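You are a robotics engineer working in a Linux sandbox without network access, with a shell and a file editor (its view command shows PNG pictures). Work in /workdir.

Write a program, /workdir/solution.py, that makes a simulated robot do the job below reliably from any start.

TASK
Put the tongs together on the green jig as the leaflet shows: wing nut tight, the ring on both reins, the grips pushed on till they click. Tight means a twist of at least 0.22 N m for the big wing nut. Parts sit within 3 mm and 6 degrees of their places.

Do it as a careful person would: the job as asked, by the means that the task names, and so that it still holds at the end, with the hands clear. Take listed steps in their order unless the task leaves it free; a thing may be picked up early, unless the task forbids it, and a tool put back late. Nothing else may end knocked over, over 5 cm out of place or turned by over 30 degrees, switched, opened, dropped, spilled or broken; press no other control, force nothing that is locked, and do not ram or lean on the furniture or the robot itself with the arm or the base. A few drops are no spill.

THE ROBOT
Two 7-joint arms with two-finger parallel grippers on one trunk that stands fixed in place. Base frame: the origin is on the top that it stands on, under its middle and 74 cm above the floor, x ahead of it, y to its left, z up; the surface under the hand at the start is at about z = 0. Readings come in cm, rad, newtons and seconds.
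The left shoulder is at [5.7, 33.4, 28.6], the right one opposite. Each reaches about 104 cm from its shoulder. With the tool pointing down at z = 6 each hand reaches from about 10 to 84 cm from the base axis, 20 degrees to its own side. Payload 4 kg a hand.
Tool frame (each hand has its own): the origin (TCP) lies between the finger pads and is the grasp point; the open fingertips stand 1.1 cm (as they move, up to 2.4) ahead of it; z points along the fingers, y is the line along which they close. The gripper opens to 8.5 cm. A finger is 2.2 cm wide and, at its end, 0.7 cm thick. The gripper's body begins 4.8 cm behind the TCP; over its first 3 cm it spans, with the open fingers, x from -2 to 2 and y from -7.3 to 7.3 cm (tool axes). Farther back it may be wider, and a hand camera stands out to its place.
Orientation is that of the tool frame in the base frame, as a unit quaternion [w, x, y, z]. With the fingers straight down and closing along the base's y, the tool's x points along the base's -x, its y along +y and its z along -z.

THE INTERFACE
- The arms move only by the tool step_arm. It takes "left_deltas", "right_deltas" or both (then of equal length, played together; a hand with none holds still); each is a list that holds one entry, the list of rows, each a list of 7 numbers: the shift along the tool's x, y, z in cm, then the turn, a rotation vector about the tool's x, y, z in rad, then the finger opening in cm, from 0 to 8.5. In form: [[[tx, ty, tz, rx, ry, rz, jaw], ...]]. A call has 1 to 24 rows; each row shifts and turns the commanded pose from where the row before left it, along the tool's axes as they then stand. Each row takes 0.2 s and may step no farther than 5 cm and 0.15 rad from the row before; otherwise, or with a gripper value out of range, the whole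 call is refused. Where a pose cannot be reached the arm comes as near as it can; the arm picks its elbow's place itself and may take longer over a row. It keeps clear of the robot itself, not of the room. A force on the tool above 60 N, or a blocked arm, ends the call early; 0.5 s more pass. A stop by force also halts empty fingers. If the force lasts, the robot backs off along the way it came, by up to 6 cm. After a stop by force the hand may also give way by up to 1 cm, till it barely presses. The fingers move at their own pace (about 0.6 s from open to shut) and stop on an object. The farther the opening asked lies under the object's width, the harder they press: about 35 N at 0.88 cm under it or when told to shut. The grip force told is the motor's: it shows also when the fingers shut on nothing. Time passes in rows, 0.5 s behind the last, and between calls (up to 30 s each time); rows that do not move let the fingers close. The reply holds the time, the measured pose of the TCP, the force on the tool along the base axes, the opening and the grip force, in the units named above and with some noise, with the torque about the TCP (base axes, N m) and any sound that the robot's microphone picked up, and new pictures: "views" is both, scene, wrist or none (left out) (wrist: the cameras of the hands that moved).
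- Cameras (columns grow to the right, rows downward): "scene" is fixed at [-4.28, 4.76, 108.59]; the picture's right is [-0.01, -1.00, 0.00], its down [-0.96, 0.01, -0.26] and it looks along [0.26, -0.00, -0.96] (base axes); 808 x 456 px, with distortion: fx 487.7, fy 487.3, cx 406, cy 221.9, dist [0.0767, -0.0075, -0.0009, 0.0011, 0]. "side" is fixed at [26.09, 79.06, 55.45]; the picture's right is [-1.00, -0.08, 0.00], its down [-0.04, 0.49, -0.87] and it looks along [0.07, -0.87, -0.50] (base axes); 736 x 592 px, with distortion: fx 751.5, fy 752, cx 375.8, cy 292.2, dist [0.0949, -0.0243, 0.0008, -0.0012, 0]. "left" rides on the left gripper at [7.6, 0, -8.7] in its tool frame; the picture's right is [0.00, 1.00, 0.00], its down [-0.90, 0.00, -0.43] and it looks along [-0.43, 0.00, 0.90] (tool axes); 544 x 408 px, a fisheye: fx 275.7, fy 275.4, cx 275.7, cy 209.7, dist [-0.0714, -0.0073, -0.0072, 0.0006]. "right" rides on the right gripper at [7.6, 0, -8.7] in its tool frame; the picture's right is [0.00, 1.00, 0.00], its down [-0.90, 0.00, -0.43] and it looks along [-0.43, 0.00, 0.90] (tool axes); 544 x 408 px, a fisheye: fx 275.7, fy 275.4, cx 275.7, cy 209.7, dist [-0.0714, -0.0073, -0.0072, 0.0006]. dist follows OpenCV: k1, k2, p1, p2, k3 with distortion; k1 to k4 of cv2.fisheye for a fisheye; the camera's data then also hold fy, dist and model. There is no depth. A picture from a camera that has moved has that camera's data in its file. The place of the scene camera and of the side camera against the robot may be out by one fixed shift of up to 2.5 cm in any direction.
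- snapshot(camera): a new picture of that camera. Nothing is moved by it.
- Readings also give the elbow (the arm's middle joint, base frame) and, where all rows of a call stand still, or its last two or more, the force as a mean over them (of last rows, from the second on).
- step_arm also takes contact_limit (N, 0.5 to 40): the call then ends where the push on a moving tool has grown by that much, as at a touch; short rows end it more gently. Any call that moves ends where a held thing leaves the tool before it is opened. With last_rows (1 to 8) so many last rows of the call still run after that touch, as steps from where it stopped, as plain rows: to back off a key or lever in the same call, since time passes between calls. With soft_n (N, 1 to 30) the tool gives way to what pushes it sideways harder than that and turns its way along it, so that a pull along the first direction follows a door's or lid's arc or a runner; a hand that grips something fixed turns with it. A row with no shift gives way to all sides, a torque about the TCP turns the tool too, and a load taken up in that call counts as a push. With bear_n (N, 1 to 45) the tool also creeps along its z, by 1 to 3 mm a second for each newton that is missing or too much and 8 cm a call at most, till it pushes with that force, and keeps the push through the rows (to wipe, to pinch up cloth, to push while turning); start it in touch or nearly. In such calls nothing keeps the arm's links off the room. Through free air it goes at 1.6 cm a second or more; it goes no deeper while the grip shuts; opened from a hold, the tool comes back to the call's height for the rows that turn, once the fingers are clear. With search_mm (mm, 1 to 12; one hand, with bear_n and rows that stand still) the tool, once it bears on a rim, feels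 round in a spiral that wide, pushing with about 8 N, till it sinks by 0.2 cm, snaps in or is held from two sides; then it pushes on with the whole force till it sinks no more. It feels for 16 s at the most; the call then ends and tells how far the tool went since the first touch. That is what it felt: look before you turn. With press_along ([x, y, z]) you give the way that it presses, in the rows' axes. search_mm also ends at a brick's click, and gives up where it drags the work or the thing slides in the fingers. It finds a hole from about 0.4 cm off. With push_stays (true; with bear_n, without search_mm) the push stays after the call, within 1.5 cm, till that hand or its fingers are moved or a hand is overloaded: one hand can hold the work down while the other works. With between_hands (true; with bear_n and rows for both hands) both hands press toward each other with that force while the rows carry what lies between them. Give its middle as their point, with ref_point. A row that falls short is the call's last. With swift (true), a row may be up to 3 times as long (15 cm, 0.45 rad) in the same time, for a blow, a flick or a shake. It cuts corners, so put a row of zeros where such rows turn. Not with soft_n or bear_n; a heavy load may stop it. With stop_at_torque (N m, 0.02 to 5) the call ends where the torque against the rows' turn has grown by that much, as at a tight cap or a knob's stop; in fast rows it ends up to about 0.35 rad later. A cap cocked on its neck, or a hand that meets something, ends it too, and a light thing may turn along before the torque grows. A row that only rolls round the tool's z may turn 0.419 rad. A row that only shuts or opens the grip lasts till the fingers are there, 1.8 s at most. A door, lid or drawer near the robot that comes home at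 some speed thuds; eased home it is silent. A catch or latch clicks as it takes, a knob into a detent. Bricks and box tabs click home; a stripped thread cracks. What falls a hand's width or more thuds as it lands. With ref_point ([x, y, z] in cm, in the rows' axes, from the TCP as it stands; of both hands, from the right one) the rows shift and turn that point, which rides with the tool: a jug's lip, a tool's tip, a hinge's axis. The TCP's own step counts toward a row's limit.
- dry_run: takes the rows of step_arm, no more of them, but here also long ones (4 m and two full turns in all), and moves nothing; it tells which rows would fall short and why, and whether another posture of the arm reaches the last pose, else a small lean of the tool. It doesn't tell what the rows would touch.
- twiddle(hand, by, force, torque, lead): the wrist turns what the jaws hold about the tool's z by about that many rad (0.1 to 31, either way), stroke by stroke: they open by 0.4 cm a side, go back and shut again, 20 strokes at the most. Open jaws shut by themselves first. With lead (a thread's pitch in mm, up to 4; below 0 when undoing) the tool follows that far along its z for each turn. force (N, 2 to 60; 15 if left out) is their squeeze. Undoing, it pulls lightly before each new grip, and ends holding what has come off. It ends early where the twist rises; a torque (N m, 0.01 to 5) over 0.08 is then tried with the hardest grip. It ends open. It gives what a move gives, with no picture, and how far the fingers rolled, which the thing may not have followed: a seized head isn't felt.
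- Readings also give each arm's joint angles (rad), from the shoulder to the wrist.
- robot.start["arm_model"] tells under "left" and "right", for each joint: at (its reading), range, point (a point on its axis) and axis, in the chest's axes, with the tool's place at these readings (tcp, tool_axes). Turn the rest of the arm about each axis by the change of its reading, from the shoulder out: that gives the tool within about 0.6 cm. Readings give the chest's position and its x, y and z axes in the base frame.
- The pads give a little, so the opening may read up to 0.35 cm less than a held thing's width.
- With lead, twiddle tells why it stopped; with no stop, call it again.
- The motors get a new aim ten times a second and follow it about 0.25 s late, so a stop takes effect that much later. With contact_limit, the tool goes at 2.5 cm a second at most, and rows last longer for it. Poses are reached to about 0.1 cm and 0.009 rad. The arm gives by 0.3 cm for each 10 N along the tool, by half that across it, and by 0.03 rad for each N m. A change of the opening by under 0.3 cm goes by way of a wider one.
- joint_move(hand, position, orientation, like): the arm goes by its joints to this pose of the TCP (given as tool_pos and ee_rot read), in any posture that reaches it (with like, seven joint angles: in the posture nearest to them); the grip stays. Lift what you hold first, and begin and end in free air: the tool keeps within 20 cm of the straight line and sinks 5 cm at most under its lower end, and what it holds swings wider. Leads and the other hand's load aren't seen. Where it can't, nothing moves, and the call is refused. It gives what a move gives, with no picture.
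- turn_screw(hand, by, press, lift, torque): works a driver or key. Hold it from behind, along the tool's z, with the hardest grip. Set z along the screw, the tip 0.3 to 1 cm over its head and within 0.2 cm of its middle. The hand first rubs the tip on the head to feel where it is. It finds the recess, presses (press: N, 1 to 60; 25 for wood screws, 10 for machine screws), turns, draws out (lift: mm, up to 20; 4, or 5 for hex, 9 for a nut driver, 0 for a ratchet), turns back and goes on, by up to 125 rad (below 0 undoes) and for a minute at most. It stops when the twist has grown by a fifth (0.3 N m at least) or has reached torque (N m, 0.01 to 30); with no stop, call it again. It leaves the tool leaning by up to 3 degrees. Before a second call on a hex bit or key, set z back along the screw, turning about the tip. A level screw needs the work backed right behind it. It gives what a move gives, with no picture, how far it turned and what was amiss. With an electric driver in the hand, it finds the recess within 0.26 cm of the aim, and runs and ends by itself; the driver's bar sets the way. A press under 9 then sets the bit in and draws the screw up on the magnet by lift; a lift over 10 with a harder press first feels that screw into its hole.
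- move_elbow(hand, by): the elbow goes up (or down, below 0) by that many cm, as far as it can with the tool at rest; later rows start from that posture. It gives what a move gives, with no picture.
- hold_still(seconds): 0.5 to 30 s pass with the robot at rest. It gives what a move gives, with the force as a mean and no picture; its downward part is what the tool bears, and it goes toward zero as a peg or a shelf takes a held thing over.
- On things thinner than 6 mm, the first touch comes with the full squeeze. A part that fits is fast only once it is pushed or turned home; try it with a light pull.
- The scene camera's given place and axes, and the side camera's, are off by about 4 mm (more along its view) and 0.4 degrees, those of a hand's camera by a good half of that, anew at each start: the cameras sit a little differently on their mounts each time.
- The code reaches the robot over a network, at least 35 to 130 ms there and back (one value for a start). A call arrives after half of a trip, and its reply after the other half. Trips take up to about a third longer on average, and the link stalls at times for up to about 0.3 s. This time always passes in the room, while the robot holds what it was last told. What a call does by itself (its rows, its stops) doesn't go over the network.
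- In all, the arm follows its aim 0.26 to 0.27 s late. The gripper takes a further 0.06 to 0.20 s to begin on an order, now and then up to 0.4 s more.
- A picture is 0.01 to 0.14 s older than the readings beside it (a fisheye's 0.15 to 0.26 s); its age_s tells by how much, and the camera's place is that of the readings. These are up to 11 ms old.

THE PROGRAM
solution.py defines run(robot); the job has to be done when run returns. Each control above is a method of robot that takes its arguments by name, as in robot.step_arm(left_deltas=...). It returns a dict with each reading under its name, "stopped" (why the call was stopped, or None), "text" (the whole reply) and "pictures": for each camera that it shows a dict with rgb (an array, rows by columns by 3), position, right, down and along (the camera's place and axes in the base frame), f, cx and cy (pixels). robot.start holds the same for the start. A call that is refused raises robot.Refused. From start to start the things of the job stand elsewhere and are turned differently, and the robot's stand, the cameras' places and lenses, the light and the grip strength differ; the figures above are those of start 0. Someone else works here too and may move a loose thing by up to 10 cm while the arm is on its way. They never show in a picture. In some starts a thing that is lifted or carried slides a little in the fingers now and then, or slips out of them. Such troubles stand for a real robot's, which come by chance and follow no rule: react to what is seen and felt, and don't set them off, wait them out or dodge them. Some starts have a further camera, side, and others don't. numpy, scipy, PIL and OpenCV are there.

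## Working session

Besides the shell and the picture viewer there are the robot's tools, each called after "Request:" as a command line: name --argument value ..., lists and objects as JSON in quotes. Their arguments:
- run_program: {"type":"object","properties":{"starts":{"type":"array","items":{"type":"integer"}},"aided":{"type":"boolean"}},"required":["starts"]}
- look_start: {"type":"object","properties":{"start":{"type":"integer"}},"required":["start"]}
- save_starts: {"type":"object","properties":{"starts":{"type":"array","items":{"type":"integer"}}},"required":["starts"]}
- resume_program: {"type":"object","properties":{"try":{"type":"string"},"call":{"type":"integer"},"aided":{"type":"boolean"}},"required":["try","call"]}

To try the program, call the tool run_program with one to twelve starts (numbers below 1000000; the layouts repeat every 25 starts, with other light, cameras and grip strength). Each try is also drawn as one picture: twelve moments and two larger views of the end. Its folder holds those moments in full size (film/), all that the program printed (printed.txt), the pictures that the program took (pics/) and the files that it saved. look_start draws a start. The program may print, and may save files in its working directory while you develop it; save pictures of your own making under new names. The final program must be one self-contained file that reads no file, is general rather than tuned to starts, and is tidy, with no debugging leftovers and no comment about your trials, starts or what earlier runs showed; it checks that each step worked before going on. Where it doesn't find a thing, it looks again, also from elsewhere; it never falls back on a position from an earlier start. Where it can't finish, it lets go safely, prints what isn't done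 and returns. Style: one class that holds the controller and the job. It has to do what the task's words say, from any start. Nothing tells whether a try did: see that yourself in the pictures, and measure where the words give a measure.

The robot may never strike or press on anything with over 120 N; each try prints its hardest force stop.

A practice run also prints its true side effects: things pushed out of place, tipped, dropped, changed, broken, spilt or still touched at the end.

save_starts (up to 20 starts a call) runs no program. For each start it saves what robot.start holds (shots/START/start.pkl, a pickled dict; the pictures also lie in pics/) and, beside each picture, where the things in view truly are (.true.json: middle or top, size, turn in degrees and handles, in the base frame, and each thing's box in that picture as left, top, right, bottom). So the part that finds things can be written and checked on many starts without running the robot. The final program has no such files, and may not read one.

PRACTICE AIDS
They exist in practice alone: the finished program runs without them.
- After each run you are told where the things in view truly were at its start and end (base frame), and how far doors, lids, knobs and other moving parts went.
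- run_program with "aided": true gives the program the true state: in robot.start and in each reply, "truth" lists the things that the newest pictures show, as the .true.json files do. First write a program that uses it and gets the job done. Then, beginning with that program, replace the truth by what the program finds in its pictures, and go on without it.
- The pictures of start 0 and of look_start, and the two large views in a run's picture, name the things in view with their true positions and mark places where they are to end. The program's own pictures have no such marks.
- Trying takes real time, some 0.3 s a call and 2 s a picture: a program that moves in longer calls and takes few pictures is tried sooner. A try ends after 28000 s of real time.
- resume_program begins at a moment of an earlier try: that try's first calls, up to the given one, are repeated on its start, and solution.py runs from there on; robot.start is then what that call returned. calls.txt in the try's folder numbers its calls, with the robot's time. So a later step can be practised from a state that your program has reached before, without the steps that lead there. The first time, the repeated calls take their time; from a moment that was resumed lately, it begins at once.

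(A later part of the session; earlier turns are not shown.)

Request:
run_program --starts '[10,11,13,14,26,30,32,33,51,55,57,58]' --aided true

```text
start 10: the program ran to its end; ended at 884 s after 306 calls; force stops 0; side effects: none; picture: runs/043_start10/film.png
truly, at the start (base frame, cm): pivot bolt middle [52.9, 30.9, 2.2], turned 120.0 degrees; grooved tong half middle [24.2, 1.9, 2.6], turned -143.0 degrees; brass washer middle [42.6, 28.1, 2.3], turned -117.0 degrees; grooved tong half middle [29.7, 1.3, 2.6], turned 99.0 degrees; steel washer middle [39.9, 22.8, 2.3], turned -117.0 degrees; rein ring middle [32.4, 24.1, 1.0], turned 161.0 degrees; big wing nut middle [20.9, -21.6, 1.1], turned -109.0 degrees; wooden grip middle [32.7, -23.4, 1.1], turned -102.0 degrees; wooden grip middle [45.3, -28.8, 1.1], turned -122.0 degrees; peg board middle [41.3, 25.4, 1.4], turned -117.0 degrees; tong rest middle [27.1, 3.3, 1.1], turned -96.0 degrees; leaflet middle [68.2, 6.5, 13.3], turned -97.0 degrees
truly, at the end (base frame, cm): pivot bolt middle [39.5, 9.0, 5.5], turned 86.0 degrees; grooved tong half middle [38.9, 0.8, 5.1], turned -45.0 degrees; brass washer middle [39.5, 9.0, 5.0], turned -116.0 degrees; grooved tong half middle [40.1, 0.8, 5.1], turned 135.0 degrees; steel washer middle [39.5, 9.0, 6.2], turned -117.0 degrees; rein ring middle [39.5, -8.1, 4.9], turned 91.0 degrees; big wing nut middle [39.5, 9.0, 7.4], turned -61.0 degrees; wooden grip middle [37.2, -15.1, 5.1], turned -174.0 degrees; wooden grip middle [41.9, -15.1, 5.1], turned -135.0 degrees; peg board middle [41.3, 25.4, 1.4], turned -117.0 degrees
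The tongs are put together.

start 11: the program ran to its end; ended at 845 s after 293 calls; force stops 0; side effects: none; picture: runs/043_start11/film.png
truly, at the start (base frame, cm): pivot bolt middle [13.1, 13.9, 2.2], turned 87.0 degrees; grooved tong half middle [23.0, 9.5, 2.6], turned -127.0 degrees; brass washer middle [40.1, 31.2, 2.3], turned -51.0 degrees; grooved tong half middle [28.6, 10.4, 2.6], turned 115.0 degrees; steel washer middle [43.8, 26.6, 2.3], turned -51.0 degrees; rein ring middle [22.5, 36.9, 1.0], turned -89.0 degrees; big wing nut middle [21.5, -13.7, 1.1], turned 129.0 degrees; wooden grip middle [32.2, -32.8, 1.1], turned -118.0 degrees; wooden grip middle [40.2, -32.8, 1.1], turned -109.0 degrees; leaflet middle [62.0, -6.8, 13.3], turned -83.0 degrees; peg board middle [41.9, 28.9, 1.4], turned -51.0 degrees; tong rest middle [25.5, 11.5, 1.1], turned -80.0 degrees
truly, at the end (base frame, cm): pivot bolt middle [39.5, 14.0, 5.5], turned 86.0 degrees; grooved tong half middle [38.9, 5.8, 5.1], turned -45.0 degrees; brass washer middle [39.5, 14.0, 5.0], turned -45.0 degrees; grooved tong half middle [40.1, 5.8, 5.1], turned 135.0 degrees; steel washer middle [39.4, 14.0, 6.2], turned -45.0 degrees; rein ring middle [39.6, -3.1, 4.9], turned -90.0 degrees; big wing nut middle [39.5, 14.0, 7.4], turned 150.0 degrees; wooden grip middle [37.2, -10.1, 5.1], turned -152.0 degrees; wooden grip middle [41.9, -10.1, 5.1], turned -4.0 degrees; peg board middle [41.9, 28.9, 1.4], turned -51.0 degrees; tong rest middle [25.5, 11.5, 1.1], turned -80.0 degrees
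The tongs are put together.

start 13: the program ran to its end; ended at 1060 s after 333 calls; force stops 0; side effects: none; picture: runs/043_start13/film.png
truly, at the start (base frame, cm): pivot bolt middle [33.1, 38.2, 2.2], turned 157.0 degrees; grooved tong half middle [15.8, -7.6, 2.6], turned -142.0 degrees; brass washer middle [32.6, 17.2, 2.3], turned -94.0 degrees; grooved tong half middle [21.4, -8.1, 2.6], turned 100.0 degrees; steel washer middle [32.2, 11.2, 2.3], turned -94.0 degrees; rein ring middle [41.0, 7.9, 1.0], turned 12.0 degrees; big wing nut middle [29.3, -39.4, 1.1], turned -81.0 degrees; wooden grip middle [18.9, -35.2, 1.1], turned -127.0 degrees; wooden grip middle [45.2, -47.3, 1.1], turned -69.0 degrees; leaflet middle [62.9, -11.1, 13.3], turned -79.0 degrees; peg board middle [32.4, 14.2, 1.4], turned -94.0 degrees; tong rest middle [18.7, -6.2, 1.1], turned -95.0 degrees
truly, at the end (base frame, cm): pivot bolt middle [34.5, -1.0, 5.5], turned 176.0 degrees; grooved tong half middle [33.9, -9.1, 5.1], turned -43.0 degrees; brass washer middle [34.5, -1.0, 5.0], turned -90.0 degrees; grooved tong half middle [35.1, -9.2, 5.1], turned 137.0 degrees; steel washer middle [34.5, -1.0, 6.2], turned -90.0 degrees; rein ring middle [34.5, -18.2, 4.9], turned 90.0 degrees; big wing nut middle [34.5, -1.0, 7.4], turned 162.0 degrees; wooden grip middle [32.1, -25.0, 5.1], turned -141.0 degrees; wooden grip middle [36.8, -25.1, 5.1], turned -20.0 degrees; peg board middle [32.4, 14.2, 1.4], turned -94.0 degrees
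Trying again: the ring does not get to its place.
Trying again: the ring does not get to its place.
Trying again: the ring does not get to its place.
The tongs are put together.

start 14: the program ran to its end; ended at 928 s after 313 calls; force stops 0; side effects: none; picture: runs/043_start14/film.png
truly, at the start (base frame, cm): pivot bolt middle [47.5, 28.2, 2.2], turned 151.0 degrees; grooved tong half middle [19.4, -3.0, 2.6], turned -128.0 degrees; brass washer middle [44.1, 14.4, 2.3], turned -68.0 degrees; grooved tong half middle [24.9, -2.1, 2.6], turned 115.0 degrees; steel washer middle [46.4, 8.8, 2.3], turned -68.0 degrees; rein ring middle [40.5, -21.4, 1.0], turned -16.0 degrees; big wing nut middle [38.7, -30.1, 1.1], turned 112.0 degrees; wooden grip middle [23.5, -35.1, 1.1], turned -68.0 degrees; wooden grip middle [37.2, -49.5, 1.1], turned -108.0 degrees; peg board middle [45.3, 11.6, 1.4], turned -68.0 degrees; leaflet middle [63.2, -8.3, 13.3], turned -87.0 degrees; tong rest middle [21.9, -0.9, 1.1], turned -81.0 degrees
truly, at the end (base frame, cm): pivot bolt middle [39.5, -1.0, 5.5], turned 176.0 degrees; grooved tong half middle [38.9, -9.1, 5.1], turned -45.0 degrees; brass washer middle [39.5, -1.0, 5.0], turned -8.0 degrees; grooved tong half middle [40.1, -9.2, 5.1], turned 134.0 degrees; steel washer middle [39.5, -1.0, 6.2], turned -68.0 degrees; rein ring middle [39.5, -18.1, 4.9], turned -90.0 degrees; big wing nut middle [39.5, -1.0, 7.4], turned -4.0 degrees; wooden grip middle [41.8, -25.1, 5.1], turned -146.0 degrees; wooden grip middle [37.2, -25.1, 5.1], turned -176.0 degrees; peg board middle [45.3, 11.6, 1.4], turned -68.0 degrees
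The tongs are put together.

start 26: the program ran to its end; ended at 930 s after 309 calls; force stops 0; side effects: none; picture: runs/043_start26/film.png
truly, at the start (base frame, cm): pivot bolt middle [40.4, 17.0, 2.2], turned 108.0 degrees; grooved tong half middle [18.6, -9.3, 2.6], turned -119.0 degrees; brass washer middle [36.8, 31.2, 2.3], turned -112.0 degrees; grooved tong half middle [23.9, -7.6, 2.6], turned 124.0 degrees; steel washer middle [34.5, 25.6, 2.3], turned -112.0 degrees; rein ring middle [49.2, 9.3, 1.0], turned -179.0 degrees; big wing nut middle [36.5, -20.7, 1.1], turned 66.0 degrees; wooden grip middle [27.4, -47.6, 1.1], turned -78.0 degrees; wooden grip middle [39.6, -38.2, 1.1], turned -103.0 degrees; leaflet middle [67.2, -13.1, 13.3], turned -93.0 degrees; peg board middle [35.6, 28.4, 1.4], turned -112.0 degrees; tong rest middle [20.8, -6.9, 1.1], turned -72.0 degrees
truly, at the end (base frame, cm): pivot bolt middle [39.5, -1.0, 5.5], turned 86.0 degrees; grooved tong half middle [38.9, -9.2, 5.1], turned -47.0 degrees; brass washer middle [39.5, -1.1, 5.0], turned -113.0 degrees; grooved tong half middle [40.1, -9.2, 5.1], turned 132.0 degrees; steel washer middle [39.5, -1.0, 6.2], turned -113.0 degrees; rein ring middle [39.4, -18.1, 4.9], turned -90.0 degrees; big wing nut middle [39.5, -1.0, 7.4], turned 57.0 degrees; wooden grip middle [41.8, -25.1, 5.1], turned -21.0 degrees; wooden grip middle [37.1, -25.1, 5.1], turned -133.0 degrees; peg board middle [35.6, 28.4, 1.4], turned -112.0 degrees
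The tongs are put together.

start 30: the program ran to its end; ended at 863 s after 290 calls; force stops 0; side effects: none; picture: runs/043_start30/film.png
truly, at the start (base frame, cm): pivot bolt middle [18.6, 37.5, 2.2], turned -172.0 degrees; grooved tong half middle [22.0, -2.2, 2.6], turned -114.0 degrees; brass washer middle [39.7, 46.4, 2.3], turned -76.0 degrees; grooved tong half middle [27.1, -0.1, 2.6], turned 128.0 degrees; steel washer middle [41.2, 40.6, 2.3], turned -76.0 degrees; rein ring middle [35.1, 27.4, 1.0], turned -53.0 degrees; big wing nut middle [36.3, -39.2, 1.1], turned 164.0 degrees; wooden grip middle [34.2, -26.3, 1.1], turned -98.0 degrees; wooden grip middle [43.3, -22.9, 1.1], turned -95.0 degrees; tong rest middle [23.9, 0.4, 1.1], turned -67.0 degrees; leaflet middle [64.0, 16.2, 13.3], turned -99.0 degrees; peg board middle [40.4, 43.5, 1.4], turned -76.0 degrees
truly, at the end (base frame, cm): pivot bolt middle [39.5, 14.0, 5.5], turned 176.0 degrees; grooved tong half middle [38.9, 5.9, 5.1], turned -45.0 degrees; brass washer middle [39.6, 14.0, 5.0], turned -76.0 degrees; grooved tong half middle [40.2, 5.9, 5.1], turned 136.0 degrees; steel washer middle [39.5, 14.0, 6.2], turned -76.0 degrees; rein ring middle [39.5, -3.1, 4.9], turned -90.0 degrees; big wing nut middle [39.5, 14.0, 7.4], turned -118.0 degrees; wooden grip middle [41.9, -10.1, 5.1], turned -10.0 degrees; wooden grip middle [37.2, -10.0, 5.1], turned -170.0 degrees; peg board middle [40.4, 43.5, 1.4], turned -76.0 degrees; leaflet middle [64.0, 16.2, 13.3], turned -99.0 degrees
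The tongs are put together.

start 32: the program ran to its end; ended at 953 s after 318 calls; force stops 0; side effects: none; picture: runs/043_start32/film.png
truly, at the start (base frame, cm): pivot bolt middle [24.5, 26.3, 2.2], turned 164.0 degrees; grooved tong half middle [15.5, -5.3, 2.6], turned -131.0 degrees; brass washer middle [45.3, 20.2, 2.3], turned -109.0 degrees; grooved tong half middle [21.0, -4.8, 2.6], turned 111.0 degrees; steel washer middle [43.3, 14.5, 2.3], turned -109.0 degrees; rein ring middle [25.6, 15.3, 1.0], turned 47.0 degrees; big wing nut middle [25.1, -34.5, 1.1], turned 82.0 degrees; wooden grip middle [17.2, -45.1, 1.1], turned -55.0 degrees; wooden grip middle [35.8, -37.9, 1.1], turned -58.0 degrees; leaflet middle [50.2, -12.2, 13.3], turned -90.0 degrees; peg board middle [44.3, 17.4, 1.4], turned -109.0 degrees
truly, at the end (base frame, cm): pivot bolt middle [34.5, -1.0, 5.5], turned 176.0 degrees; grooved tong half middle [33.9, -9.2, 5.1], turned -47.0 degrees; brass washer middle [34.5, -1.1, 5.0], turned -51.0 degrees; grooved tong half middle [35.1, -9.1, 5.1], turned 132.0 degrees; steel washer middle [34.5, -1.0, 6.2], turned -108.0 degrees; rein ring middle [34.5, -18.1, 4.9], turned 90.0 degrees; big wing nut middle [34.5, -1.0, 7.4], turned -3.0 degrees; wooden grip middle [32.1, -25.1, 5.1], turned -178.0 degrees; wooden grip middle [36.9, -25.1, 5.1], turned -93.0 degrees; peg board middle [44.3, 17.4, 1.4], turned -109.0 degrees; leaflet middle [50.2, -12.2, 13.3], turned -90.0 degrees
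The tongs are put together.

start 33: the program ran to its end; ended at 898 s after 307 calls; force stops 0; side effects: none; picture: runs/043_start33/film.png
truly, at the start (base frame, cm): pivot bolt middle [40.8, -0.7, 2.2], turned 75.0 degrees; grooved tong half middle [14.1, 6.2, 2.6], turned -136.0 degrees; brass washer middle [30.3, 25.8, 2.3], turned -63.0 degrees; grooved tong half middle [19.7, 6.4, 2.6], turned 107.0 degrees; steel washer middle [33.1, 20.5, 2.3], turned -63.0 degrees; rein ring middle [21.6, 26.4, 1.0], turned 80.0 degrees; big wing nut middle [35.1, -53.5, 1.1], turned -171.0 degrees; wooden grip middle [27.6, -35.7, 1.1], turned -104.0 degrees; wooden grip middle [37.9, -36.1, 1.1], turned -100.0 degrees; leaflet middle [63.0, 1.4, 13.3], turned -98.0 degrees; peg board middle [31.7, 23.1, 1.4], turned -63.0 degrees; tong rest middle [16.9, 8.0, 1.1], turned -89.0 degrees
truly, at the end (base frame, cm): pivot bolt middle [34.5, 4.0, 5.5], turned 86.0 degrees; grooved tong half middle [33.9, -4.2, 5.1], turned -44.0 degrees; brass washer middle [34.6, 4.0, 5.0], turned -62.0 degrees; grooved tong half middle [35.1, -4.2, 5.1], turned 137.0 degrees; steel washer middle [34.5, 4.0, 6.2], turned -62.0 degrees; rein ring middle [34.4, -13.2, 4.9], turned 90.0 degrees; big wing nut middle [34.5, 4.0, 7.4], turned 129.0 degrees; wooden grip middle [32.1, -20.1, 5.1], turned -163.0 degrees; wooden grip middle [36.7, -20.1, 5.1], turned -5.0 degrees; peg board middle [31.7, 23.1, 1.4], turned -63.0 degrees
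The tongs are put together.

start 51: the program ran to its end; ended at 1003 s after 326 calls; force stops 0; side effects: none; picture: runs/043_start51/film.png
truly, at the start (base frame, cm): pivot bolt middle [40.5, 17.0, 2.2], turned 108.0 degrees; grooved tong half middle [18.6, -9.3, 2.6], turned -119.0 degrees; brass washer middle [36.8, 31.2, 2.3], turned -112.0 degrees; grooved tong half middle [23.9, -7.6, 2.6], turned 124.0 degrees; steel washer middle [34.5, 25.6, 2.3], turned -112.0 degrees; rein ring middle [49.2, 9.3, 1.0], turned -179.0 degrees; big wing nut middle [36.5, -20.7, 1.1], turned 66.0 degrees; wooden grip middle [27.4, -47.6, 1.1], turned -78.0 degrees; wooden grip middle [39.6, -38.2, 1.1], turned -103.0 degrees; leaflet middle [67.2, -13.1, 13.3], turned -93.0 degrees; peg board middle [35.6, 28.4, 1.4], turned -112.0 degrees; tong rest middle [20.8, -6.9, 1.1], turned -72.0 degrees
truly, at the end (base frame, cm): pivot bolt middle [39.5, -1.0, 5.5], turned 86.0 degrees; grooved tong half middle [38.9, -9.2, 5.1], turned -44.0 degrees; brass washer middle [39.5, -1.0, 5.0], turned -118.0 degrees; grooved tong half middle [40.1, -9.2, 5.1], turned 137.0 degrees; steel washer middle [39.5, -1.0, 6.2], turned -118.0 degrees; rein ring middle [39.6, -18.2, 4.9], turned -90.0 degrees; big wing nut middle [39.5, -1.0, 7.4], turned 53.0 degrees; wooden grip middle [41.9, -25.1, 5.1], turned -5.0 degrees; wooden grip middle [37.1, -25.1, 5.1], turned -4.0 degrees; peg board middle [35.6, 28.4, 1.4], turned -112.0 degrees
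Trying again: the ring does not get to its place.
Trying again: the ring does not get to its place.
The tongs are put together.

start 55: the program ran to its end; ended at 877 s after 292 calls; force stops 0; side effects: none; picture: runs/043_start55/film.png
truly, at the start (base frame, cm): pivot bolt middle [18.6, 37.5, 2.2], turned -172.0 degrees; grooved tong half middle [22.0, -2.2, 2.6], turned -114.0 degrees; brass washer middle [39.7, 46.4, 2.3], turned -76.0 degrees; grooved tong half middle [27.1, -0.1, 2.6], turned 128.0 degrees; steel washer middle [41.2, 40.6, 2.3], turned -76.0 degrees; rein ring middle [35.1, 27.4, 1.0], turned -53.0 degrees; big wing nut middle [36.3, -39.2, 1.1], turned 164.0 degrees; wooden grip middle [34.2, -26.3, 1.1], turned -98.0 degrees; wooden grip middle [43.3, -22.9, 1.1], turned -95.0 degrees; peg board middle [40.4, 43.5, 1.4], turned -76.0 degrees; leaflet middle [64.0, 16.2, 13.3], turned -99.0 degrees; tong rest middle [23.9, 0.4, 1.1], turned -67.0 degrees
truly, at the end (base frame, cm): pivot bolt middle [39.5, 14.0, 5.5], turned 176.0 degrees; grooved tong half middle [38.9, 5.8, 5.1], turned -44.0 degrees; brass washer middle [39.6, 14.0, 5.0], turned -75.0 degrees; grooved tong half middle [40.1, 5.9, 5.1], turned 137.0 degrees; steel washer middle [39.5, 14.1, 6.2], turned -108.0 degrees; rein ring middle [39.5, -3.0, 4.9], turned -90.0 degrees; big wing nut middle [39.5, 14.0, 7.4], turned -124.0 degrees; wooden grip middle [37.2, -10.1, 5.1], turned -176.0 degrees; wooden grip middle [41.8, -10.0, 5.1], turned -173.0 degrees; peg board middle [40.4, 43.5, 1.4], turned -76.0 degrees; leaflet middle [64.0, 16.2, 13.3], turned -99.0 degrees
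The tongs are put together.

start 57: the program ran to its end; ended at 950 s after 318 calls; force stops 0; side effects: none; picture: runs/043_start57/film.png
truly, at the start (base frame, cm): pivot bolt middle [24.5, 26.3, 2.2], turned 164.0 degrees; grooved tong half middle [15.5, -5.3, 2.6], turned -131.0 degrees; brass washer middle [45.3, 20.2, 2.3], turned -109.0 degrees; grooved tong half middle [21.0, -4.8, 2.6], turned 111.0 degrees; steel washer middle [43.3, 14.5, 2.3], turned -109.0 degrees; rein ring middle [25.6, 15.3, 1.0], turned 47.0 degrees; big wing nut middle [25.1, -34.5, 1.1], turned 82.0 degrees; wooden grip middle [17.2, -45.1, 1.1], turned -55.0 degrees; wooden grip middle [35.8, -37.9, 1.1], turned -58.0 degrees; leaflet middle [50.2, -12.2, 13.3], turned -90.0 degrees; peg board middle [44.3, 17.4, 1.4], turned -109.0 degrees; tong rest middle [18.1, -3.4, 1.1], turned -84.0 degrees
truly, at the end (base frame, cm): pivot bolt middle [34.5, -1.0, 5.5], turned 176.0 degrees; grooved tong half middle [33.9, -9.2, 5.1], turned -48.0 degrees; brass washer middle [34.5, -1.0, 5.0], turned -50.0 degrees; grooved tong half middle [35.1, -9.2, 5.1], turned 132.0 degrees; steel washer middle [34.6, -1.0, 6.2], turned -108.0 degrees; rein ring middle [34.5, -18.1, 4.9], turned 91.0 degrees; big wing nut middle [34.5, -1.0, 7.4], turned -4.0 degrees; wooden grip middle [32.1, -25.1, 5.1], turned -177.0 degrees; wooden grip middle [36.9, -25.1, 5.1], turned -158.0 degrees; peg board middle [44.3, 17.4, 1.4], turned -109.0 degrees; leaflet middle [50.2, -12.2, 13.3], turned -90.0 degrees
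The tongs are put together.

start 58: the program ran to its end; ended at 1025 s after 352 calls; force stops 0; side effects: none; picture: runs/043_start58/film.png
truly, at the start (base frame, cm): pivot bolt middle [40.8, -0.7, 2.2], turned 75.0 degrees; grooved tong half middle [14.1, 6.2, 2.6], turned -136.0 degrees; brass washer middle [30.3, 25.8, 2.3], turned -63.0 degrees; grooved tong half middle [19.7, 6.4, 2.6], turned 107.0 degrees; steel washer middle [33.1, 20.5, 2.3], turned -63.0 degrees; rein ring middle [21.6, 26.4, 1.0], turned 80.0 degrees; big wing nut middle [35.1, -53.5, 1.1], turned -171.0 degrees; wooden grip middle [27.6, -35.7, 1.1], turned -104.0 degrees; wooden grip middle [37.9, -36.1, 1.1], turned -100.0 degrees; leaflet middle [63.0, 1.4, 13.3], turned -98.0 degrees; peg board middle [31.7, 23.1, 1.4], turned -63.0 degrees
truly, at the end (base frame, cm): pivot bolt middle [34.5, 4.0, 5.5], turned 86.0 degrees; grooved tong half middle [33.9, -4.2, 5.1], turned -44.0 degrees; brass washer middle [34.5, 4.0, 5.0], turned -63.0 degrees; grooved tong half middle [35.1, -4.2, 5.1], turned 136.0 degrees; steel washer middle [34.5, 4.0, 6.2], turned -46.0 degrees; rein ring middle [34.4, -13.2, 4.9], turned 90.0 degrees; big wing nut middle [34.5, 4.0, 7.4], turned 144.0 degrees; wooden grip middle [32.1, -20.1, 5.1], turned -177.0 degrees; wooden grip middle [36.8, -20.1, 5.1], turned 0.0 degrees; peg board middle [31.7, 23.1, 1.4], turned -63.0 degrees
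Trying again: the first grip has left the fingers.
Trying again: the second grip has left the fingers.
The tongs are put together.
```

```bash
cd /workdir; for s in 13 51; do awk '/STEP mount ring/{f=1} f' runs/043_start$s/log.txt | grep -E "fit v[0-9]+ ring|SETB|PICK ring|STEP mount ring|join" | cut -c1-150 | sed -e 's/ e \[.*//' | tail -n +8 | head -44; echo; done
```

```text
   #245 r join  [-8.98 6.51 12.35|0.2 -0.1 -78.0]
  fit v50 ring [-8.91 6.57 0.97|0.0 0.0 102.6] d [0.03 -0.03 0.00|0.0 0.0 0.3] q0.63 s0.70 c0.44 seen0.83 T[-8.87  6.5   1.  ] y102 t0
  fit v50 ring [-8.91 6.57 0.97|0.0 0.0 102.5] d [0.23 -0.03 0.00|0.0 0.0 0.3] q0.63 s0.70 c0.45 seen0.83 T[-8.87  6.5   1.  ] y102 t0
  fit v50 ring [-8.91 6.57 0.97|0.0 0.0 102.6] d [-0.17 -0.03 0.00|0.0 0.0 0.3] q0.63 s0.70 c0.45 seen0.83 T[-8.87  6.5   1.  ] y102 t0
   #254 r join  [25.70 0.01 12.34|-0.0 0.2 -0.2]
  fit v53 ring [17.19 0.04 4.84|-0.3 1.8 179.9] d [-0.09 -0.04 -0.21|-0.3 1.8 -0.1] q0.76 s0.73 c0.84 seen0.73 T[17.23 -0.01  4.9 ] y180 t0
   #265 r join  [17.05 -0.06 15.03|0.0 -0.1 89.7]
   #267 r join  [17.10 -0.05 15.00|-0.2 0.0 -179.9]
  fit v54 ring [17.19 0.02 4.80|0.1 -1.1 179.6] d [-0.09 -0.02 -0.25|0.1 -1.1 -0.4] q0.71 s0.79 c0.50 seen0.77 T[17.23 -0.01  4.9 ] y180 t0
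   #269 r join  [46.40 10.69 12.37|-0.0 -0.1 135.0]
   #271 r join  [46.32 10.60 12.35|0.1 -0.1 20.7]
   #280 r join  [29.17 2.28 12.77|0.0 0.0 0.1]
   #289 r join  [37.62 -12.08 12.62|-0.0 -30.1 -135.2]
   #291 r join  [32.95 -14.69 12.64|0.2 -29.9 -37.2]
   #300 r join  [27.55 -2.31 12.70|-0.1 -30.7 0.7]
STEP mount ring call 308 t 897 real 1486 cpu 182
   #309 r join  [17.11 0.03 15.01|-0.2 0.1 89.9]
  fit v66 ring [17.22 0.01 4.91|1.6 0.4 179.5] d [-0.12 -0.01 -0.14|1.6 0.4 -0.5] q0.74 s0.82 c0.55 seen0.85 T[17.23 -0.01  4.9 ] y180 t0
   #311 r join  [17.11 0.03 15.01|-0.2 0.1 89.9]
   #313 r join  [17.17 -0.02 15.01|-0.2 0.0 -179.9]
  fit v67 ring [17.21 0.00 4.83|0.6 -0.8 179.4] d [-0.11 -0.00 -0.22|0.6 -0.8 -0.6] q0.66 s0.74 c0.49 seen0.77 T[17.23 -0.01  4.9 ] y180 t0
SETBACK RuntimeError('the ring does not get to its place')
STEP mount ring call 314 t 925 real 1518 cpu 192
   #315 r join  [17.08 -0.02 15.04|0.2 0.1 89.9]
  fit v69 ring [17.22 0.02 4.91|1.1 0.2 179.6] d [-0.12 -0.02 -0.14|1.1 0.2 -0.4] q0.76 s0.84 c0.56 seen0.86 T[17.23 -0.01  4.9 ] y180 t0
   #317 r join  [17.08 -0.02 15.05|0.2 0.1 89.9]
   #319 r join  [17.13 0.01 15.03|-0.2 -0.0 179.8]
  fit v70 ring [17.21 0.00 4.87|0.1 -0.8 179.6] d [-0.11 -0.00 -0.18|0.1 -0.8 -0.4] q0.69 s0.77 c0.49 seen0.80 T[17.23 -0.01  4.9 ] y180 t0
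SETBACK RuntimeError('the ring does not get to its place')
STEP mount ring call 320 t 967 real 1558 cpu 201
   #321 r join  [17.08 -0.01 15.03|0.2 0.0 89.7]
  fit v72 ring [17.23 0.02 4.89|2.0 0.3 179.5] d [-0.13 -0.02 -0.16|2.0 0.3 -0.5] q0.77 s0.86 c0.56 seen0.85 T[17.23 -0.01  4.9 ] y180 t0
   #323 r join  [17.08 -0.01 15.03|0.2 0.0 89.7]
   #325 r join  [17.16 -0.02 15.01|-0.2 0.0 -179.9]
  fit v73 ring [17.23 -0.02 4.86|0.5 -0.7 179.4] d [-0.13 0.02 -0.19|0.5 -0.7 -0.6] q0.69 s0.77 c0.52 seen0.79 T[17.23 -0.01  4.9 ] y180 t0
SETBACK RuntimeError('the ring does not get to its place')
STEP mount ring call 326 t 1008 real 1599 cpu 212
   #327 r join  [17.11 0.00 15.05|0.2 0.0 89.6]
  fit v75 ring [17.22 0.02 4.89|1.7 0.4 179.6] d [-0.12 -0.02 -0.16|1.7 0.4 -0.4] q0.75 s0.84 c0.54 seen0.85 T[17.23 -0.01  4.9 ] y180 t0
   #329 r join  [17.08 0.00 15.05|0.2 0.0 89.6]
   #331 r join  [17.14 -0.02 15.06|-0.2 0.2 180.0]
  fit v76 ring [17.18 -0.00 4.85|0.6 -0.8 179.4] d [-0.08 0.00 -0.20|0.6 -0.8 -0.6] q0.70 s0.77 c0.55 seen0.79 T[17.23 -0.01  4.9 ] y180 t0
   #333 r join  [42.03 0.51 30.02|-0.1 0.1 -89.9]

   #246 r join  [-10.26 9.65 12.37|-0.1 -0.2 -89.4]
  fit v50 ring [-10.30 9.66 0.97|0.0 0.0 90.5] d [0.05 0.01 0.00|0.0 0.0 -0.0] q0.67 s0.75 c0.48 seen0.83 T[-10.33   9.67   1.  ] y-89 t0
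  fit v50 ring [-10.30 9.66 0.97|0.0 0.0 90.5] d [0.25 0.01 0.00|0.0 0.0 -0.0] q0.67 s0.75 c0.48 seen0.83 T[-10.33   9.67   1.  ] y-89 t0
  fit v50 ring [-10.30 9.66 0.97|0.0 0.0 90.5] d [-0.15 0.01 0.00|0.0 0.0 -0.0] q0.67 s0.75 c0.48 seen0.83 T[-10.33   9.67   1.  ] y-89 t0
   #255 r join  [25.74 -0.02 12.44|-0.1 0.9 0.3]
  fit v53 ring [17.18 0.01 4.92|-0.0 3.8 -179.8] d [-0.08 -0.01 -0.13|-0.0 3.8 0.2] q0.74 s0.74 c0.74 seen0.76 T[17.17 -0.03  4.9 ] y0 t0
   #264 r join  [17.03 0.02 15.07|-0.2 -0.0 89.8]
   #266 r join  [17.07 0.04 15.04|0.0 0.0 -179.8]
  fit v54 ring [17.20 0.06 4.84|0.4 -0.7 -179.6] d [-0.10 -0.06 -0.21|0.4 -0.7 0.4] q0.72 s0.80 c0.53 seen0.79 T[17.17 -0.03  4.9 ] y0 t0
   #268 r join  [46.42 -12.07 12.41|-0.1 0.1 135.2]
   #270 r join  [46.55 -12.11 12.34|0.3 0.1 12.3]
   #279 r join  [29.09 2.34 12.67|-0.1 0.1 0.3]
   #288 r join  [37.17 0.12 12.37|0.1 -0.1 135.2]
   #290 r join  [37.23 0.10 12.37|0.1 -0.1 166.4]
   #299 r join  [29.00 -2.34 12.77|-0.0 -0.2 -179.8]
STEP mount ring call 307 t 874 real 1392 cpu 139
   #308 r join  [17.11 -0.05 15.08|0.1 -0.1 89.8]
  fit v66 ring [17.24 0.06 4.92|1.9 -0.3 -179.7] d [-0.14 -0.06 -0.13|1.9 -0.3 0.3] q0.80 s0.90 c0.57 seen0.85 T[17.17  0.07  4.9 ] y0 t0
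   #310 r join  [17.11 -0.05 15.08|0.1 -0.1 89.8]
   #312 r join  [17.11 0.00 15.04|-0.2 0.1 -179.7]
  fit v67 ring [17.23 0.07 4.85|0.3 -1.4 -179.5] d [-0.13 -0.07 -0.20|0.3 -1.4 0.5] q0.71 s0.80 c0.51 seen0.78 T[17.17  0.07  4.9 ] y0 t0
SETBACK RuntimeError('the ring does not get to its place')
STEP mount ring call 313 t 909 real 1436 cpu 150
   #314 r join  [17.12 -0.04 15.05|0.1 0.0 89.7]
  fit v69 ring [17.22 0.05 4.93|2.0 -0.5 -179.6] d [-0.12 -0.05 -0.12|2.0 -0.5 0.4] q0.80 s0.90 c0.57 seen0.85 T[17.17  0.07  4.9 ] y0 t0
   #316 r join  [17.12 -0.04 15.05|0.1 0.0 89.7]
   #318 r join  [17.12 0.00 15.04|-0.1 -0.1 179.8]
  fit v70 ring [17.22 0.07 4.81|0.3 -1.1 -179.5] d [-0.12 -0.07 -0.24|0.3 -1.1 0.5] q0.71 s0.80 c0.50 seen0.78 T[17.17  0.07  4.9 ] y0 t0
SETBACK RuntimeError('the ring does not get to its place')
STEP mount ring call 319 t 952 real 1481 cpu 161
   #320 r join  [17.11 0.03 15.06|0.1 0.0 90.0]
  fit v72 ring [17.20 0.05 4.93|0.4 -0.2 -179.6] d [-0.10 -0.05 -0.12|0.4 -0.2 0.4] q0.79 s0.89 c0.57 seen0.86 T[17.17  0.07  4.9 ] y0 t0
   #322 r join  [17.10 0.03 15.07|0.1 0.0 90.0]
   #324 r join  [17.09 0.03 15.04|-0.2 0.1 -179.8]
  fit v73 ring [17.21 0.07 4.84|0.0 -1.5 -179.6] d [-0.11 -0.07 -0.21|0.0 -1.5 0.4] q0.73 s0.82 c0.51 seen0.77 T[17.17  0.07  4.9 ] y0 t0
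   #326 r join  [41.95 -4.58 29.98|0.1 -0.0 -89.9]
```

```bash
cd /workdir; for s in 10 11 13 14 26 30 32 33 51 55 57 58; do echo "== $s"; awk '/STEP mount ring/{f=1} /STEP mount first/{f=0} f' runs/043_start$s/log.txt | grep -E -B1 "w 7.[23][0-9]* g0" | grep -A1 held | sed -e 's/ F \[[^]]*\]//; s/ Tz [-0-9.]*//' | cut -c1-150;  awk '/STEP mount ring/{f=1} /STEP mount first/{f=0} f' runs/043_start$s/log.txt | grep -E "fit v[0-9]+ ring \[1[67]" | cut -c1-46,80-150; done
```

```text
== 10
   #237 l step22 cont=8 [16.98 0.01 6.20|0.1 0.1 0.0] e [0.01 0.03 0.03] w 6.61 g24 held [17.07 0.01 5.08|-0.1 -0.1 -180.0] 
   #238 l step2  [17.10 0.05 6.22|0.1 0.1 0.1] e [ 0.05 -0.09  0.05] w 7.34 g0  
--
   #253 r step1 cont=8 [17.10 -0.00 6.03|-0.1 0.1 179.9] e [-0.02  0.07 -0.07] w 6.6 g24 held [17.09 -0.00 4.97|-0.1 0.1 179.9] 
   #254 r step2  [17.11 -0.01 6.04|-0.1 0.1 179.9] e [-0.03  0.06 -0.06] w 7.33 g0  
  fit v48 ring [17.27 0.04 4.89|0.5 1.1 -179.46] q0.74 s0.76 c0.71 seen0.75 T[17.32  0.03  4.9 ] y181 t0
  fit v49 ring [17.31 0.06 4.87|-0.2 -1.2 -1792 0.9] q0.73 s0.79 c0.59 seen0.81 T[17.32  0.03  4.9 ] y181 t0
  fit v51 ring [17.32 0.06 4.87|0.0 0.0 -179.5] q0.73 s0.77 c0.63 seen0.74 T[17.32  0.03  4.9 ] y181 t0
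  fit v51 ring [17.32 0.06 4.87|0.0 0.0 -179.6] q0.73 s0.77 c0.63 seen0.74 T[17.32  0.03  4.9 ] y181 t0
  fit v51 ring [17.32 0.06 4.87|0.0 0.0 -179.5 q0.73 s0.77 c0.63 seen0.74 T[17.32  0.03  4.9 ] y181 t0
  fit v52 ring [17.11 0.00 4.88|0.9 0.9 -179.55] q0.67 s0.71 c0.58 seen0.80 T[17.12  0.03  4.9 ] y180 t0
  fit v64 ring [17.13 -0.01 4.99|1.7 1.0 -179.6] q0.68 s0.70 c0.62 seen0.87 T[17.12  0.03  4.9 ] y181 t0
  fit v65 ring [17.12 0.05 4.87|0.4 -0.5 -179.0.8] q0.66 s0.70 c0.57 seen0.81 T[17.12  0.03  4.9 ] y181 t0
== 11
   #238 l step22 cont=8 [17.02 0.01 6.37|0.1 29.7 179.9] e [ 0.01 -0.02  0.05] w 6.6 g38 held [17.11 0.01 5.10|0.1 -0.3 179.9] 
   #239 l step2  [17.02 -0.00 6.37|0.1 29.7 179.9] e [-0.   -0.02  0.05] w 7.32 g0  
  fit v48 ring [17.13 0.02 4.98|-0.0 -1.2 -1792 0.3] q0.72 s0.75 c0.65 seen0.76 T[17.08 -0.02  4.9 ] y-0 t0
  fit v49 ring [17.03 0.04 4.88|0.5 -1.1 179.9.1] q0.67 s0.73 c0.53 seen0.81 T[17.08 -0.02  4.9 ] y-0 t0
  fit v61 ring [17.00 0.07 5.01|2.1 0.1 179.9]] q0.69 s0.70 c0.64 seen0.89 T[17.08  0.08  4.9 ] y-0 t0
  fit v62 ring [17.02 0.13 4.82|0.6 0.8 -179.8] q0.67 s0.70 c0.58 seen0.79 T[17.08  0.08  4.9 ] y-0 t0
== 13
   #261 r step1 cont=8 [17.10 0.02 6.18|-0.0 0.2 -0.2] e [-0.01  0.01  0.01] w 6.62 g28 held [17.12 0.02 5.08|0.0 -0.2 179.8] 
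   #262 r step2  [17.10 0.02 6.17|-0.0 0.2 -0.2] e [-0.01  0.01 -0.  ] w 7.29 g0  
  fit v53 ring [17.19 0.04 4.84|-0.3 1.8 179.90.1] q0.76 s0.73 c0.84 seen0.73 T[17.23 -0.01  4.9 ] y180 t0
  fit v54 ring [17.19 0.02 4.80|0.1 -1.1 179.60.4] q0.71 s0.79 c0.50 seen0.77 T[17.23 -0.01  4.9 ] y180 t0
  fit v66 ring [17.22 0.01 4.91|1.6 0.4 179.5]5] q0.74 s0.82 c0.55 seen0.85 T[17.23 -0.01  4.9 ] y180 t0
  fit v67 ring [17.21 0.00 4.83|0.6 -0.8 179.40.6] q0.66 s0.74 c0.49 seen0.77 T[17.23 -0.01  4.9 ] y180 t0
  fit v69 ring [17.22 0.02 4.91|1.1 0.2 179.6]4] q0.76 s0.84 c0.56 seen0.86 T[17.23 -0.01  4.9 ] y180 t0
  fit v70 ring [17.21 0.00 4.87|0.1 -0.8 179.60.4] q0.69 s0.77 c0.49 seen0.80 T[17.23 -0.01  4.9 ] y180 t0
  fit v72 ring [17.23 0.02 4.89|2.0 0.3 179.5]5] q0.77 s0.86 c0.56 seen0.85 T[17.23 -0.01  4.9 ] y180 t0
  fit v73 ring [17.23 -0.02 4.86|0.5 -0.7 179.0.6] q0.69 s0.77 c0.52 seen0.79 T[17.23 -0.01  4.9 ] y180 t0
  fit v75 ring [17.22 0.02 4.89|1.7 0.4 179.6]4] q0.75 s0.84 c0.54 seen0.85 T[17.23 -0.01  4.9 ] y180 t0
  fit v76 ring [17.18 -0.00 4.85|0.6 -0.8 179.0.6] q0.70 s0.77 c0.55 seen0.79 T[17.23 -0.01  4.9 ] y180 t0
== 14
   #259 r step1 cont=8 [17.20 0.05 6.19|-0.2 -0.1 -179.7] e [0.04 0.02 0.1 ] w 6.57 g23 held [17.12 0.05 5.14|-0.2 -0.1 -179.7] 
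   #260 r step2  [17.20 0.05 6.18|-0.2 0.0 -179.7] e [0.04 0.02 0.09] w 7.33 g0  
  fit v53 ring [17.12 0.05 4.93|0.0 -0.9 -179.0.1] q0.62 s0.68 c0.46 seen0.76 T[17.12  0.1   4.9 ] y-0 t0
  fit v54 ring [17.10 0.06 4.87|0.5 -0.6 -179..3] q0.67 s0.71 c0.56 seen0.80 T[17.12  0.1   4.9 ] y-0 t0
  fit v66 ring [17.06 0.01 4.99|1.9 0.0 -180.0] q0.62 s0.62 c0.61 seen0.88 T[17.12  0.    4.9 ] y-0 t0
  fit v67 ring [17.08 0.06 4.87|1.4 0.3 -179.7] q0.65 s0.70 c0.54 seen0.81 T[17.12  0.    4.9 ] y-0 t0
== 26
   #255 r step22 cont=8 [17.15 -0.06 6.21|0.1 -0.2 0.3] e [-0.05 -0.01 -0.05] w 6.6 g20 held [17.12 -0.05 5.00|-0.2 0.2 179.9] 
   #256 r step2  [17.16 -0.08 6.20|0.1 -0.2 0.3] e [-0.07 -0.02 -0.06] w 7.32 g0  
  fit v53 ring [17.14 -0.03 4.87|-0.4 0.8 -1781.1] q0.75 s0.73 c0.80 seen0.75 T[17.09 -0.11  4.9 ] y0 t0
  fit v54 ring [17.12 -0.02 4.86|0.6 -1.2 -1790.5] q0.71 s0.79 c0.51 seen0.79 T[17.09 -0.11  4.9 ] y0 t0
  fit v66 ring [17.13 -0.08 4.94|0.9 0.6 -179.4] q0.76 s0.84 c0.56 seen0.88 T[17.09 -0.11  4.9 ] y0 t0
  fit v67 ring [17.12 -0.06 4.84|0.8 -0.2 -1790.3] q0.68 s0.76 c0.49 seen0.80 T[17.09 -0.11  4.9 ] y0 t0
== 30
   #235 l step22 cont=8 [17.13 -0.03 6.20|-0.1 0.2 -179.9] e [-0.04 -0.01  0.04] w 6.61 g36 held [17.11 -0.03 5.09|-0.1 0.2 -179.9] 
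   #236 l step2  [17.11 -0.04 6.17|-0.1 0.2 -179.9] e [-0.05  0.01  0.01] w 7.33 g0  
  fit v48 ring [17.21 -0.06 5.03|-0.7 -3.9 179 -0.1] q0.67 s0.73 c0.55 seen0.76 T[17.09 -0.01  4.9 ] y-0 t0
  fit v49 ring [17.12 -0.02 4.82|-0.1 0.1 179.0.2] q0.63 s0.71 c0.45 seen0.77 T[17.09 -0.01  4.9 ] y-0 t0
  fit v61 ring [17.11 -0.01 4.93|0.9 0.7 -180.0] q0.71 s0.77 c0.56 seen0.87 T[17.09 -0.01  4.9 ] y-0 t0
  fit v62 ring [17.12 -0.01 4.87|0.3 0.7 180.00] q0.67 s0.75 c0.47 seen0.81 T[17.09 -0.01  4.9 ] y-0 t0
== 32
   #264 r step22 cont=8 [17.05 -0.01 6.02|-0.1 -0.1 0.0] e [-0.01  0.06 -0.06] w 6.6 g20 held [17.04 -0.02 4.99|0.1 0.1 -180.0] 
   #265 r step2  [17.05 -0.02 6.09|0.1 -0.1 0.0] e [-0.02  0.06  0.01] w 7.32 g0  
  fit v53 ring [17.06 -0.03 4.89|0.1 1.7 -179.] q0.73 s0.71 c0.77 seen0.74 T[17.09  0.03  4.9 ] y180 t0
  fit v54 ring [17.06 -0.02 4.81|0.1 -0.4 -179.3] q0.63 s0.69 c0.47 seen0.78 T[17.09  0.03  4.9 ] y180 t0
  fit v66 ring [17.06 -0.02 5.04|2.2 0.2 179.5] q0.62 s0.63 c0.59 seen0.87 T[17.09  0.03  4.9 ] y180 t0
  fit v67 ring [17.07 0.04 4.81|-0.2 -0.8 179.-0.3] q0.62 s0.68 c0.47 seen0.78 T[17.09  0.03  4.9 ] y180 t0
== 33
   #239 r step22 cont=8 [17.11 0.01 6.19|-0.2 0.0 0.1] e [ 0.01 -0.01 -0.  ] w 6.58 g27 held [17.11 0.00 5.05|0.2 0.0 -179.9] 
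   #240 r step2  [17.14 0.01 6.20|-0.1 0.1 0.1] e [ 0.01 -0.04  0.01] w 7.32 g0  
--
   #254 r step1 cont=8 [17.14 0.05 5.88|0.1 -0.1 179.9] e [-0.    0.02 -0.13] w 6.61 g26 held [17.12 0.05 4.94|0.1 -0.1 179.9] 
   #255 r step2  [17.14 0.05 5.87|0.1 -0.1 179.9] e [-0.    0.02 -0.14] w 7.37 g0  
  fit v48 ring [17.16 0.02 4.87|-0.1 0.5 -179.0.2] q0.76 s0.74 c0.80 seen0.75 T[17.2   0.01  4.9 ] y180 t0
  fit v49 ring [17.21 0.06 4.94|0.4 -0.3 -179.0.1] q0.72 s0.78 c0.57 seen0.82 T[17.2   0.01  4.9 ] y180 t0
  fit v51 ring [17.27 0.04 4.94|0.0 0.0 179.7] q0.75 s0.80 c0.62 seen0.75 T[17.2   0.01  4.9 ] y180 t0
  fit v51 ring [17.27 0.04 4.94|0.0 0.0 179.7] q0.75 s0.80 c0.62 seen0.75 T[17.2   0.01  4.9 ] y180 t0
  fit v51 ring [17.27 0.04 4.94|0.0 0.0 179.7]q0.75 s0.80 c0.62 seen0.75 T[17.2   0.01  4.9 ] y180 t0
  fit v52 ring [17.16 0.03 4.87|1.2 -0.0 -179.0.1] q0.71 s0.78 c0.55 seen0.80 T[17.2   0.01  4.9 ] y180 t0
  fit v64 ring [17.16 -0.05 4.93|1.3 0.0 180.00] q0.76 s0.87 c0.52 seen0.88 T[17.2  -0.09  4.9 ] y180 t0
  fit v65 ring [17.17 -0.03 4.83|0.5 -0.4 180.0.0] q0.70 s0.80 c0.48 seen0.79 T[17.2  -0.09  4.9 ] y180 t0
== 51
   #260 r step22 cont=8 [17.07 -0.04 6.24|-0.2 0.9 0.4] e [-0.02  0.06  0.04] w 6.6 g40 held [17.04 -0.03 5.09|0.2 0.0 -180.0] 
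   #261 r step2  [17.11 -0.02 6.24|-0.2 0.9 0.4] e [-0.    0.02  0.04] w 7.31 g0  
  fit v53 ring [17.18 0.01 4.92|-0.0 3.8 -179.0.2] q0.74 s0.74 c0.74 seen0.76 T[17.17 -0.03  4.9 ] y0 t0
  fit v54 ring [17.20 0.06 4.84|0.4 -0.7 -179.0.4] q0.72 s0.80 c0.53 seen0.79 T[17.17 -0.03  4.9 ] y0 t0
  fit v66 ring [17.24 0.06 4.92|1.9 -0.3 -179.0.3] q0.80 s0.90 c0.57 seen0.85 T[17.17  0.07  4.9 ] y0 t0
  fit v67 ring [17.23 0.07 4.85|0.3 -1.4 -179.0.5] q0.71 s0.80 c0.51 seen0.78 T[17.17  0.07  4.9 ] y0 t0
  fit v69 ring [17.22 0.05 4.93|2.0 -0.5 -179.0.4] q0.80 s0.90 c0.57 seen0.85 T[17.17  0.07  4.9 ] y0 t0
  fit v70 ring [17.22 0.07 4.81|0.3 -1.1 -179.0.5] q0.71 s0.80 c0.50 seen0.78 T[17.17  0.07  4.9 ] y0 t0
  fit v72 ring [17.20 0.05 4.93|0.4 -0.2 -179.0.4] q0.79 s0.89 c0.57 seen0.86 T[17.17  0.07  4.9 ] y0 t0
  fit v73 ring [17.21 0.07 4.84|0.0 -1.5 -179.0.4] q0.73 s0.82 c0.51 seen0.77 T[17.17  0.07  4.9 ] y0 t0
== 55
   #237 l step1 cont=8 [17.11 0.02 6.24|0.2 -0.0 180.0] e [0.07 0.01 0.07] w 6.62 g43 held [17.06 0.02 5.11|0.2 -0.0 180.0] 
   #238 l step2  [17.12 0.01 6.20|0.1 -0.1 180.0] e [ 0.06 -0.    0.03] w 7.32 g0  
  fit v48 ring [17.09 0.04 5.00|-0.0 -1.7 179.-0.5] q0.64 s0.71 c0.48 seen0.76 T[17.01 -0.02  4.9 ] y-0 t0
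  fit v49 ring [17.03 -0.00 4.87|1.1 0.1 179.7] q0.66 s0.70 c0.57 seen0.80 T[17.01 -0.02  4.9 ] y-0 t0
  fit v61 ring [17.02 -0.05 5.06|2.2 0.2 179.3 q0.69 s0.71 c0.63 seen0.88 T[17.01 -0.02  4.9 ] y-0 t0
  fit v62 ring [17.01 0.04 4.78|-0.8 -2.0 179.-0.4] q0.64 s0.71 c0.48 seen0.77 T[17.01 -0.02  4.9 ] y-0 t0
== 57
   #264 r step22 cont=8 [17.18 -0.05 6.26|-0.0 -2.1 1.0] e [-0.05 -0.02  0.1 ] w 6.6 g30 held [17.12 -0.05 5.15|-0.0 0.0 179.9] 
   #265 r step2  [17.19 -0.05 6.26|-0.0 -2.1 1.0] e [-0.05 -0.03  0.1 ] w 7.33 g0  
  fit v53 ring [17.02 -0.04 4.90|0.0 3.1 -178.] q0.72 s0.71 c0.74 seen0.74 T[17.08 -0.09  4.9 ] y181 t0
  fit v54 ring [17.06 -0.09 4.82|0.5 -0.3 -179.0] q0.60 s0.66 c0.47 seen0.79 T[17.08 -0.09  4.9 ] y181 t0
  fit v66 ring [16.98 -0.10 5.06|2.3 0.2 178.7 q0.53 s0.54 c0.52 seen0.87 T[17.08  0.01  4.9 ] y181 t0
  fit v67 ring [17.05 -0.03 4.77|-0.3 -1.3 -17 0.8] q0.61 s0.69 c0.43 seen0.77 T[17.08  0.01  4.9 ] y181 t0
== 58
   #241 r step22 cont=8 [17.16 -0.02 6.16|0.1 0.1 0.1] e [-0.02 -0.05  0.01] w 6.6 g27 held [17.14 -0.02 5.06|-0.1 -0.1 -179.9] 
   #242 r step2  [17.18 -0.03 6.16|-0.0 0.2 0.1] e [-0.03 -0.07  0.01] w 7.32 g0  
--
   #255 r step1 cont=8 [17.01 0.02 6.26|-0.1 0.1 -179.8] e [ 0.   -0.01 -0.02] w 6.62 g27 held [17.05 0.02 5.13|-0.1 0.1 -179.8] 
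   #256 r step2  [16.99 0.04 6.36|-0.1 0.1 -179.8] e [0.02 0.01 0.08] w 7.32 g0  
--
   #269 l step1 cont=8 [17.13 -0.02 6.08|0.2 0.0 180.0] e [-0.02  0.02 -0.02] w 6.6 g26 held [17.14 -0.03 5.11|0.2 0.0 180.0] 
   #270 l step2  [17.14 -0.03 6.06|0.2 0.0 180.0] e [-0.03  0.01 -0.04] w 7.34 g0  
  fit v48 ring [17.13 -0.00 4.89|0.3 -0.1 -1790.2] q0.74 s0.72 c0.77 seen0.76 T[17.15  0.03  4.9 ] y180 t0
  fit v49 ring [17.21 -0.04 4.85|-0.6 -0.8 179 -0.1] q0.71 s0.79 c0.54 seen0.80 T[17.15  0.03  4.9 ] y180 t0
  fit v51 ring [17.17 -0.06 4.85|0.0 0.0 179.9 q0.75 s0.80 c0.65 seen0.73 T[17.15  0.03  4.9 ] y180 t0
  fit v51 ring [17.17 -0.06 4.85|0.0 0.0 179.9] q0.76 s0.80 c0.65 seen0.73 T[17.15  0.03  4.9 ] y180 t0
  fit v51 ring [17.17 -0.05 4.85|0.0 0.0 179.9 q0.75 s0.80 c0.65 seen0.73 T[17.15  0.03  4.9 ] y180 t0
  fit v52 ring [16.98 0.03 4.89|0.5 1.1 179.7]] q0.71 s0.75 c0.64 seen0.81 T[16.95  0.03  4.9 ] y180 t0
  fit v54 ring [16.99 0.01 4.89|0.0 0.0 179.5] q0.74 s0.84 c0.51 seen0.77 T[16.95  0.03  4.9 ] y180 t0
  fit v54 ring [16.99 0.01 4.89|0.0 0.0 179.5] q0.74 s0.84 c0.51 seen0.77 T[16.95  0.03  4.9 ] y180 t0
  fit v54 ring [16.99 0.01 4.89|0.0 0.0 179.5]q0.74 s0.84 c0.51 seen0.76 T[16.95  0.03  4.9 ] y180 t0
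  fit v55 ring [17.14 -0.02 4.79|-0.3 -1.6 -176 0.2] q0.73 s0.81 c0.54 seen0.77 T[17.15 -0.07  4.9 ] y180 t0
  fit v74 ring [17.15 -0.10 4.94|1.3 0.2 -179.1] q0.78 s0.88 c0.53 seen0.88 T[17.15 -0.07  4.9 ] y180 t0
  fit v75 ring [17.14 -0.07 4.84|0.4 -0.8 -1790.1] q0.70 s0.79 c0.51 seen0.78 T[17.15 -0.07  4.9 ] y180 t0
```

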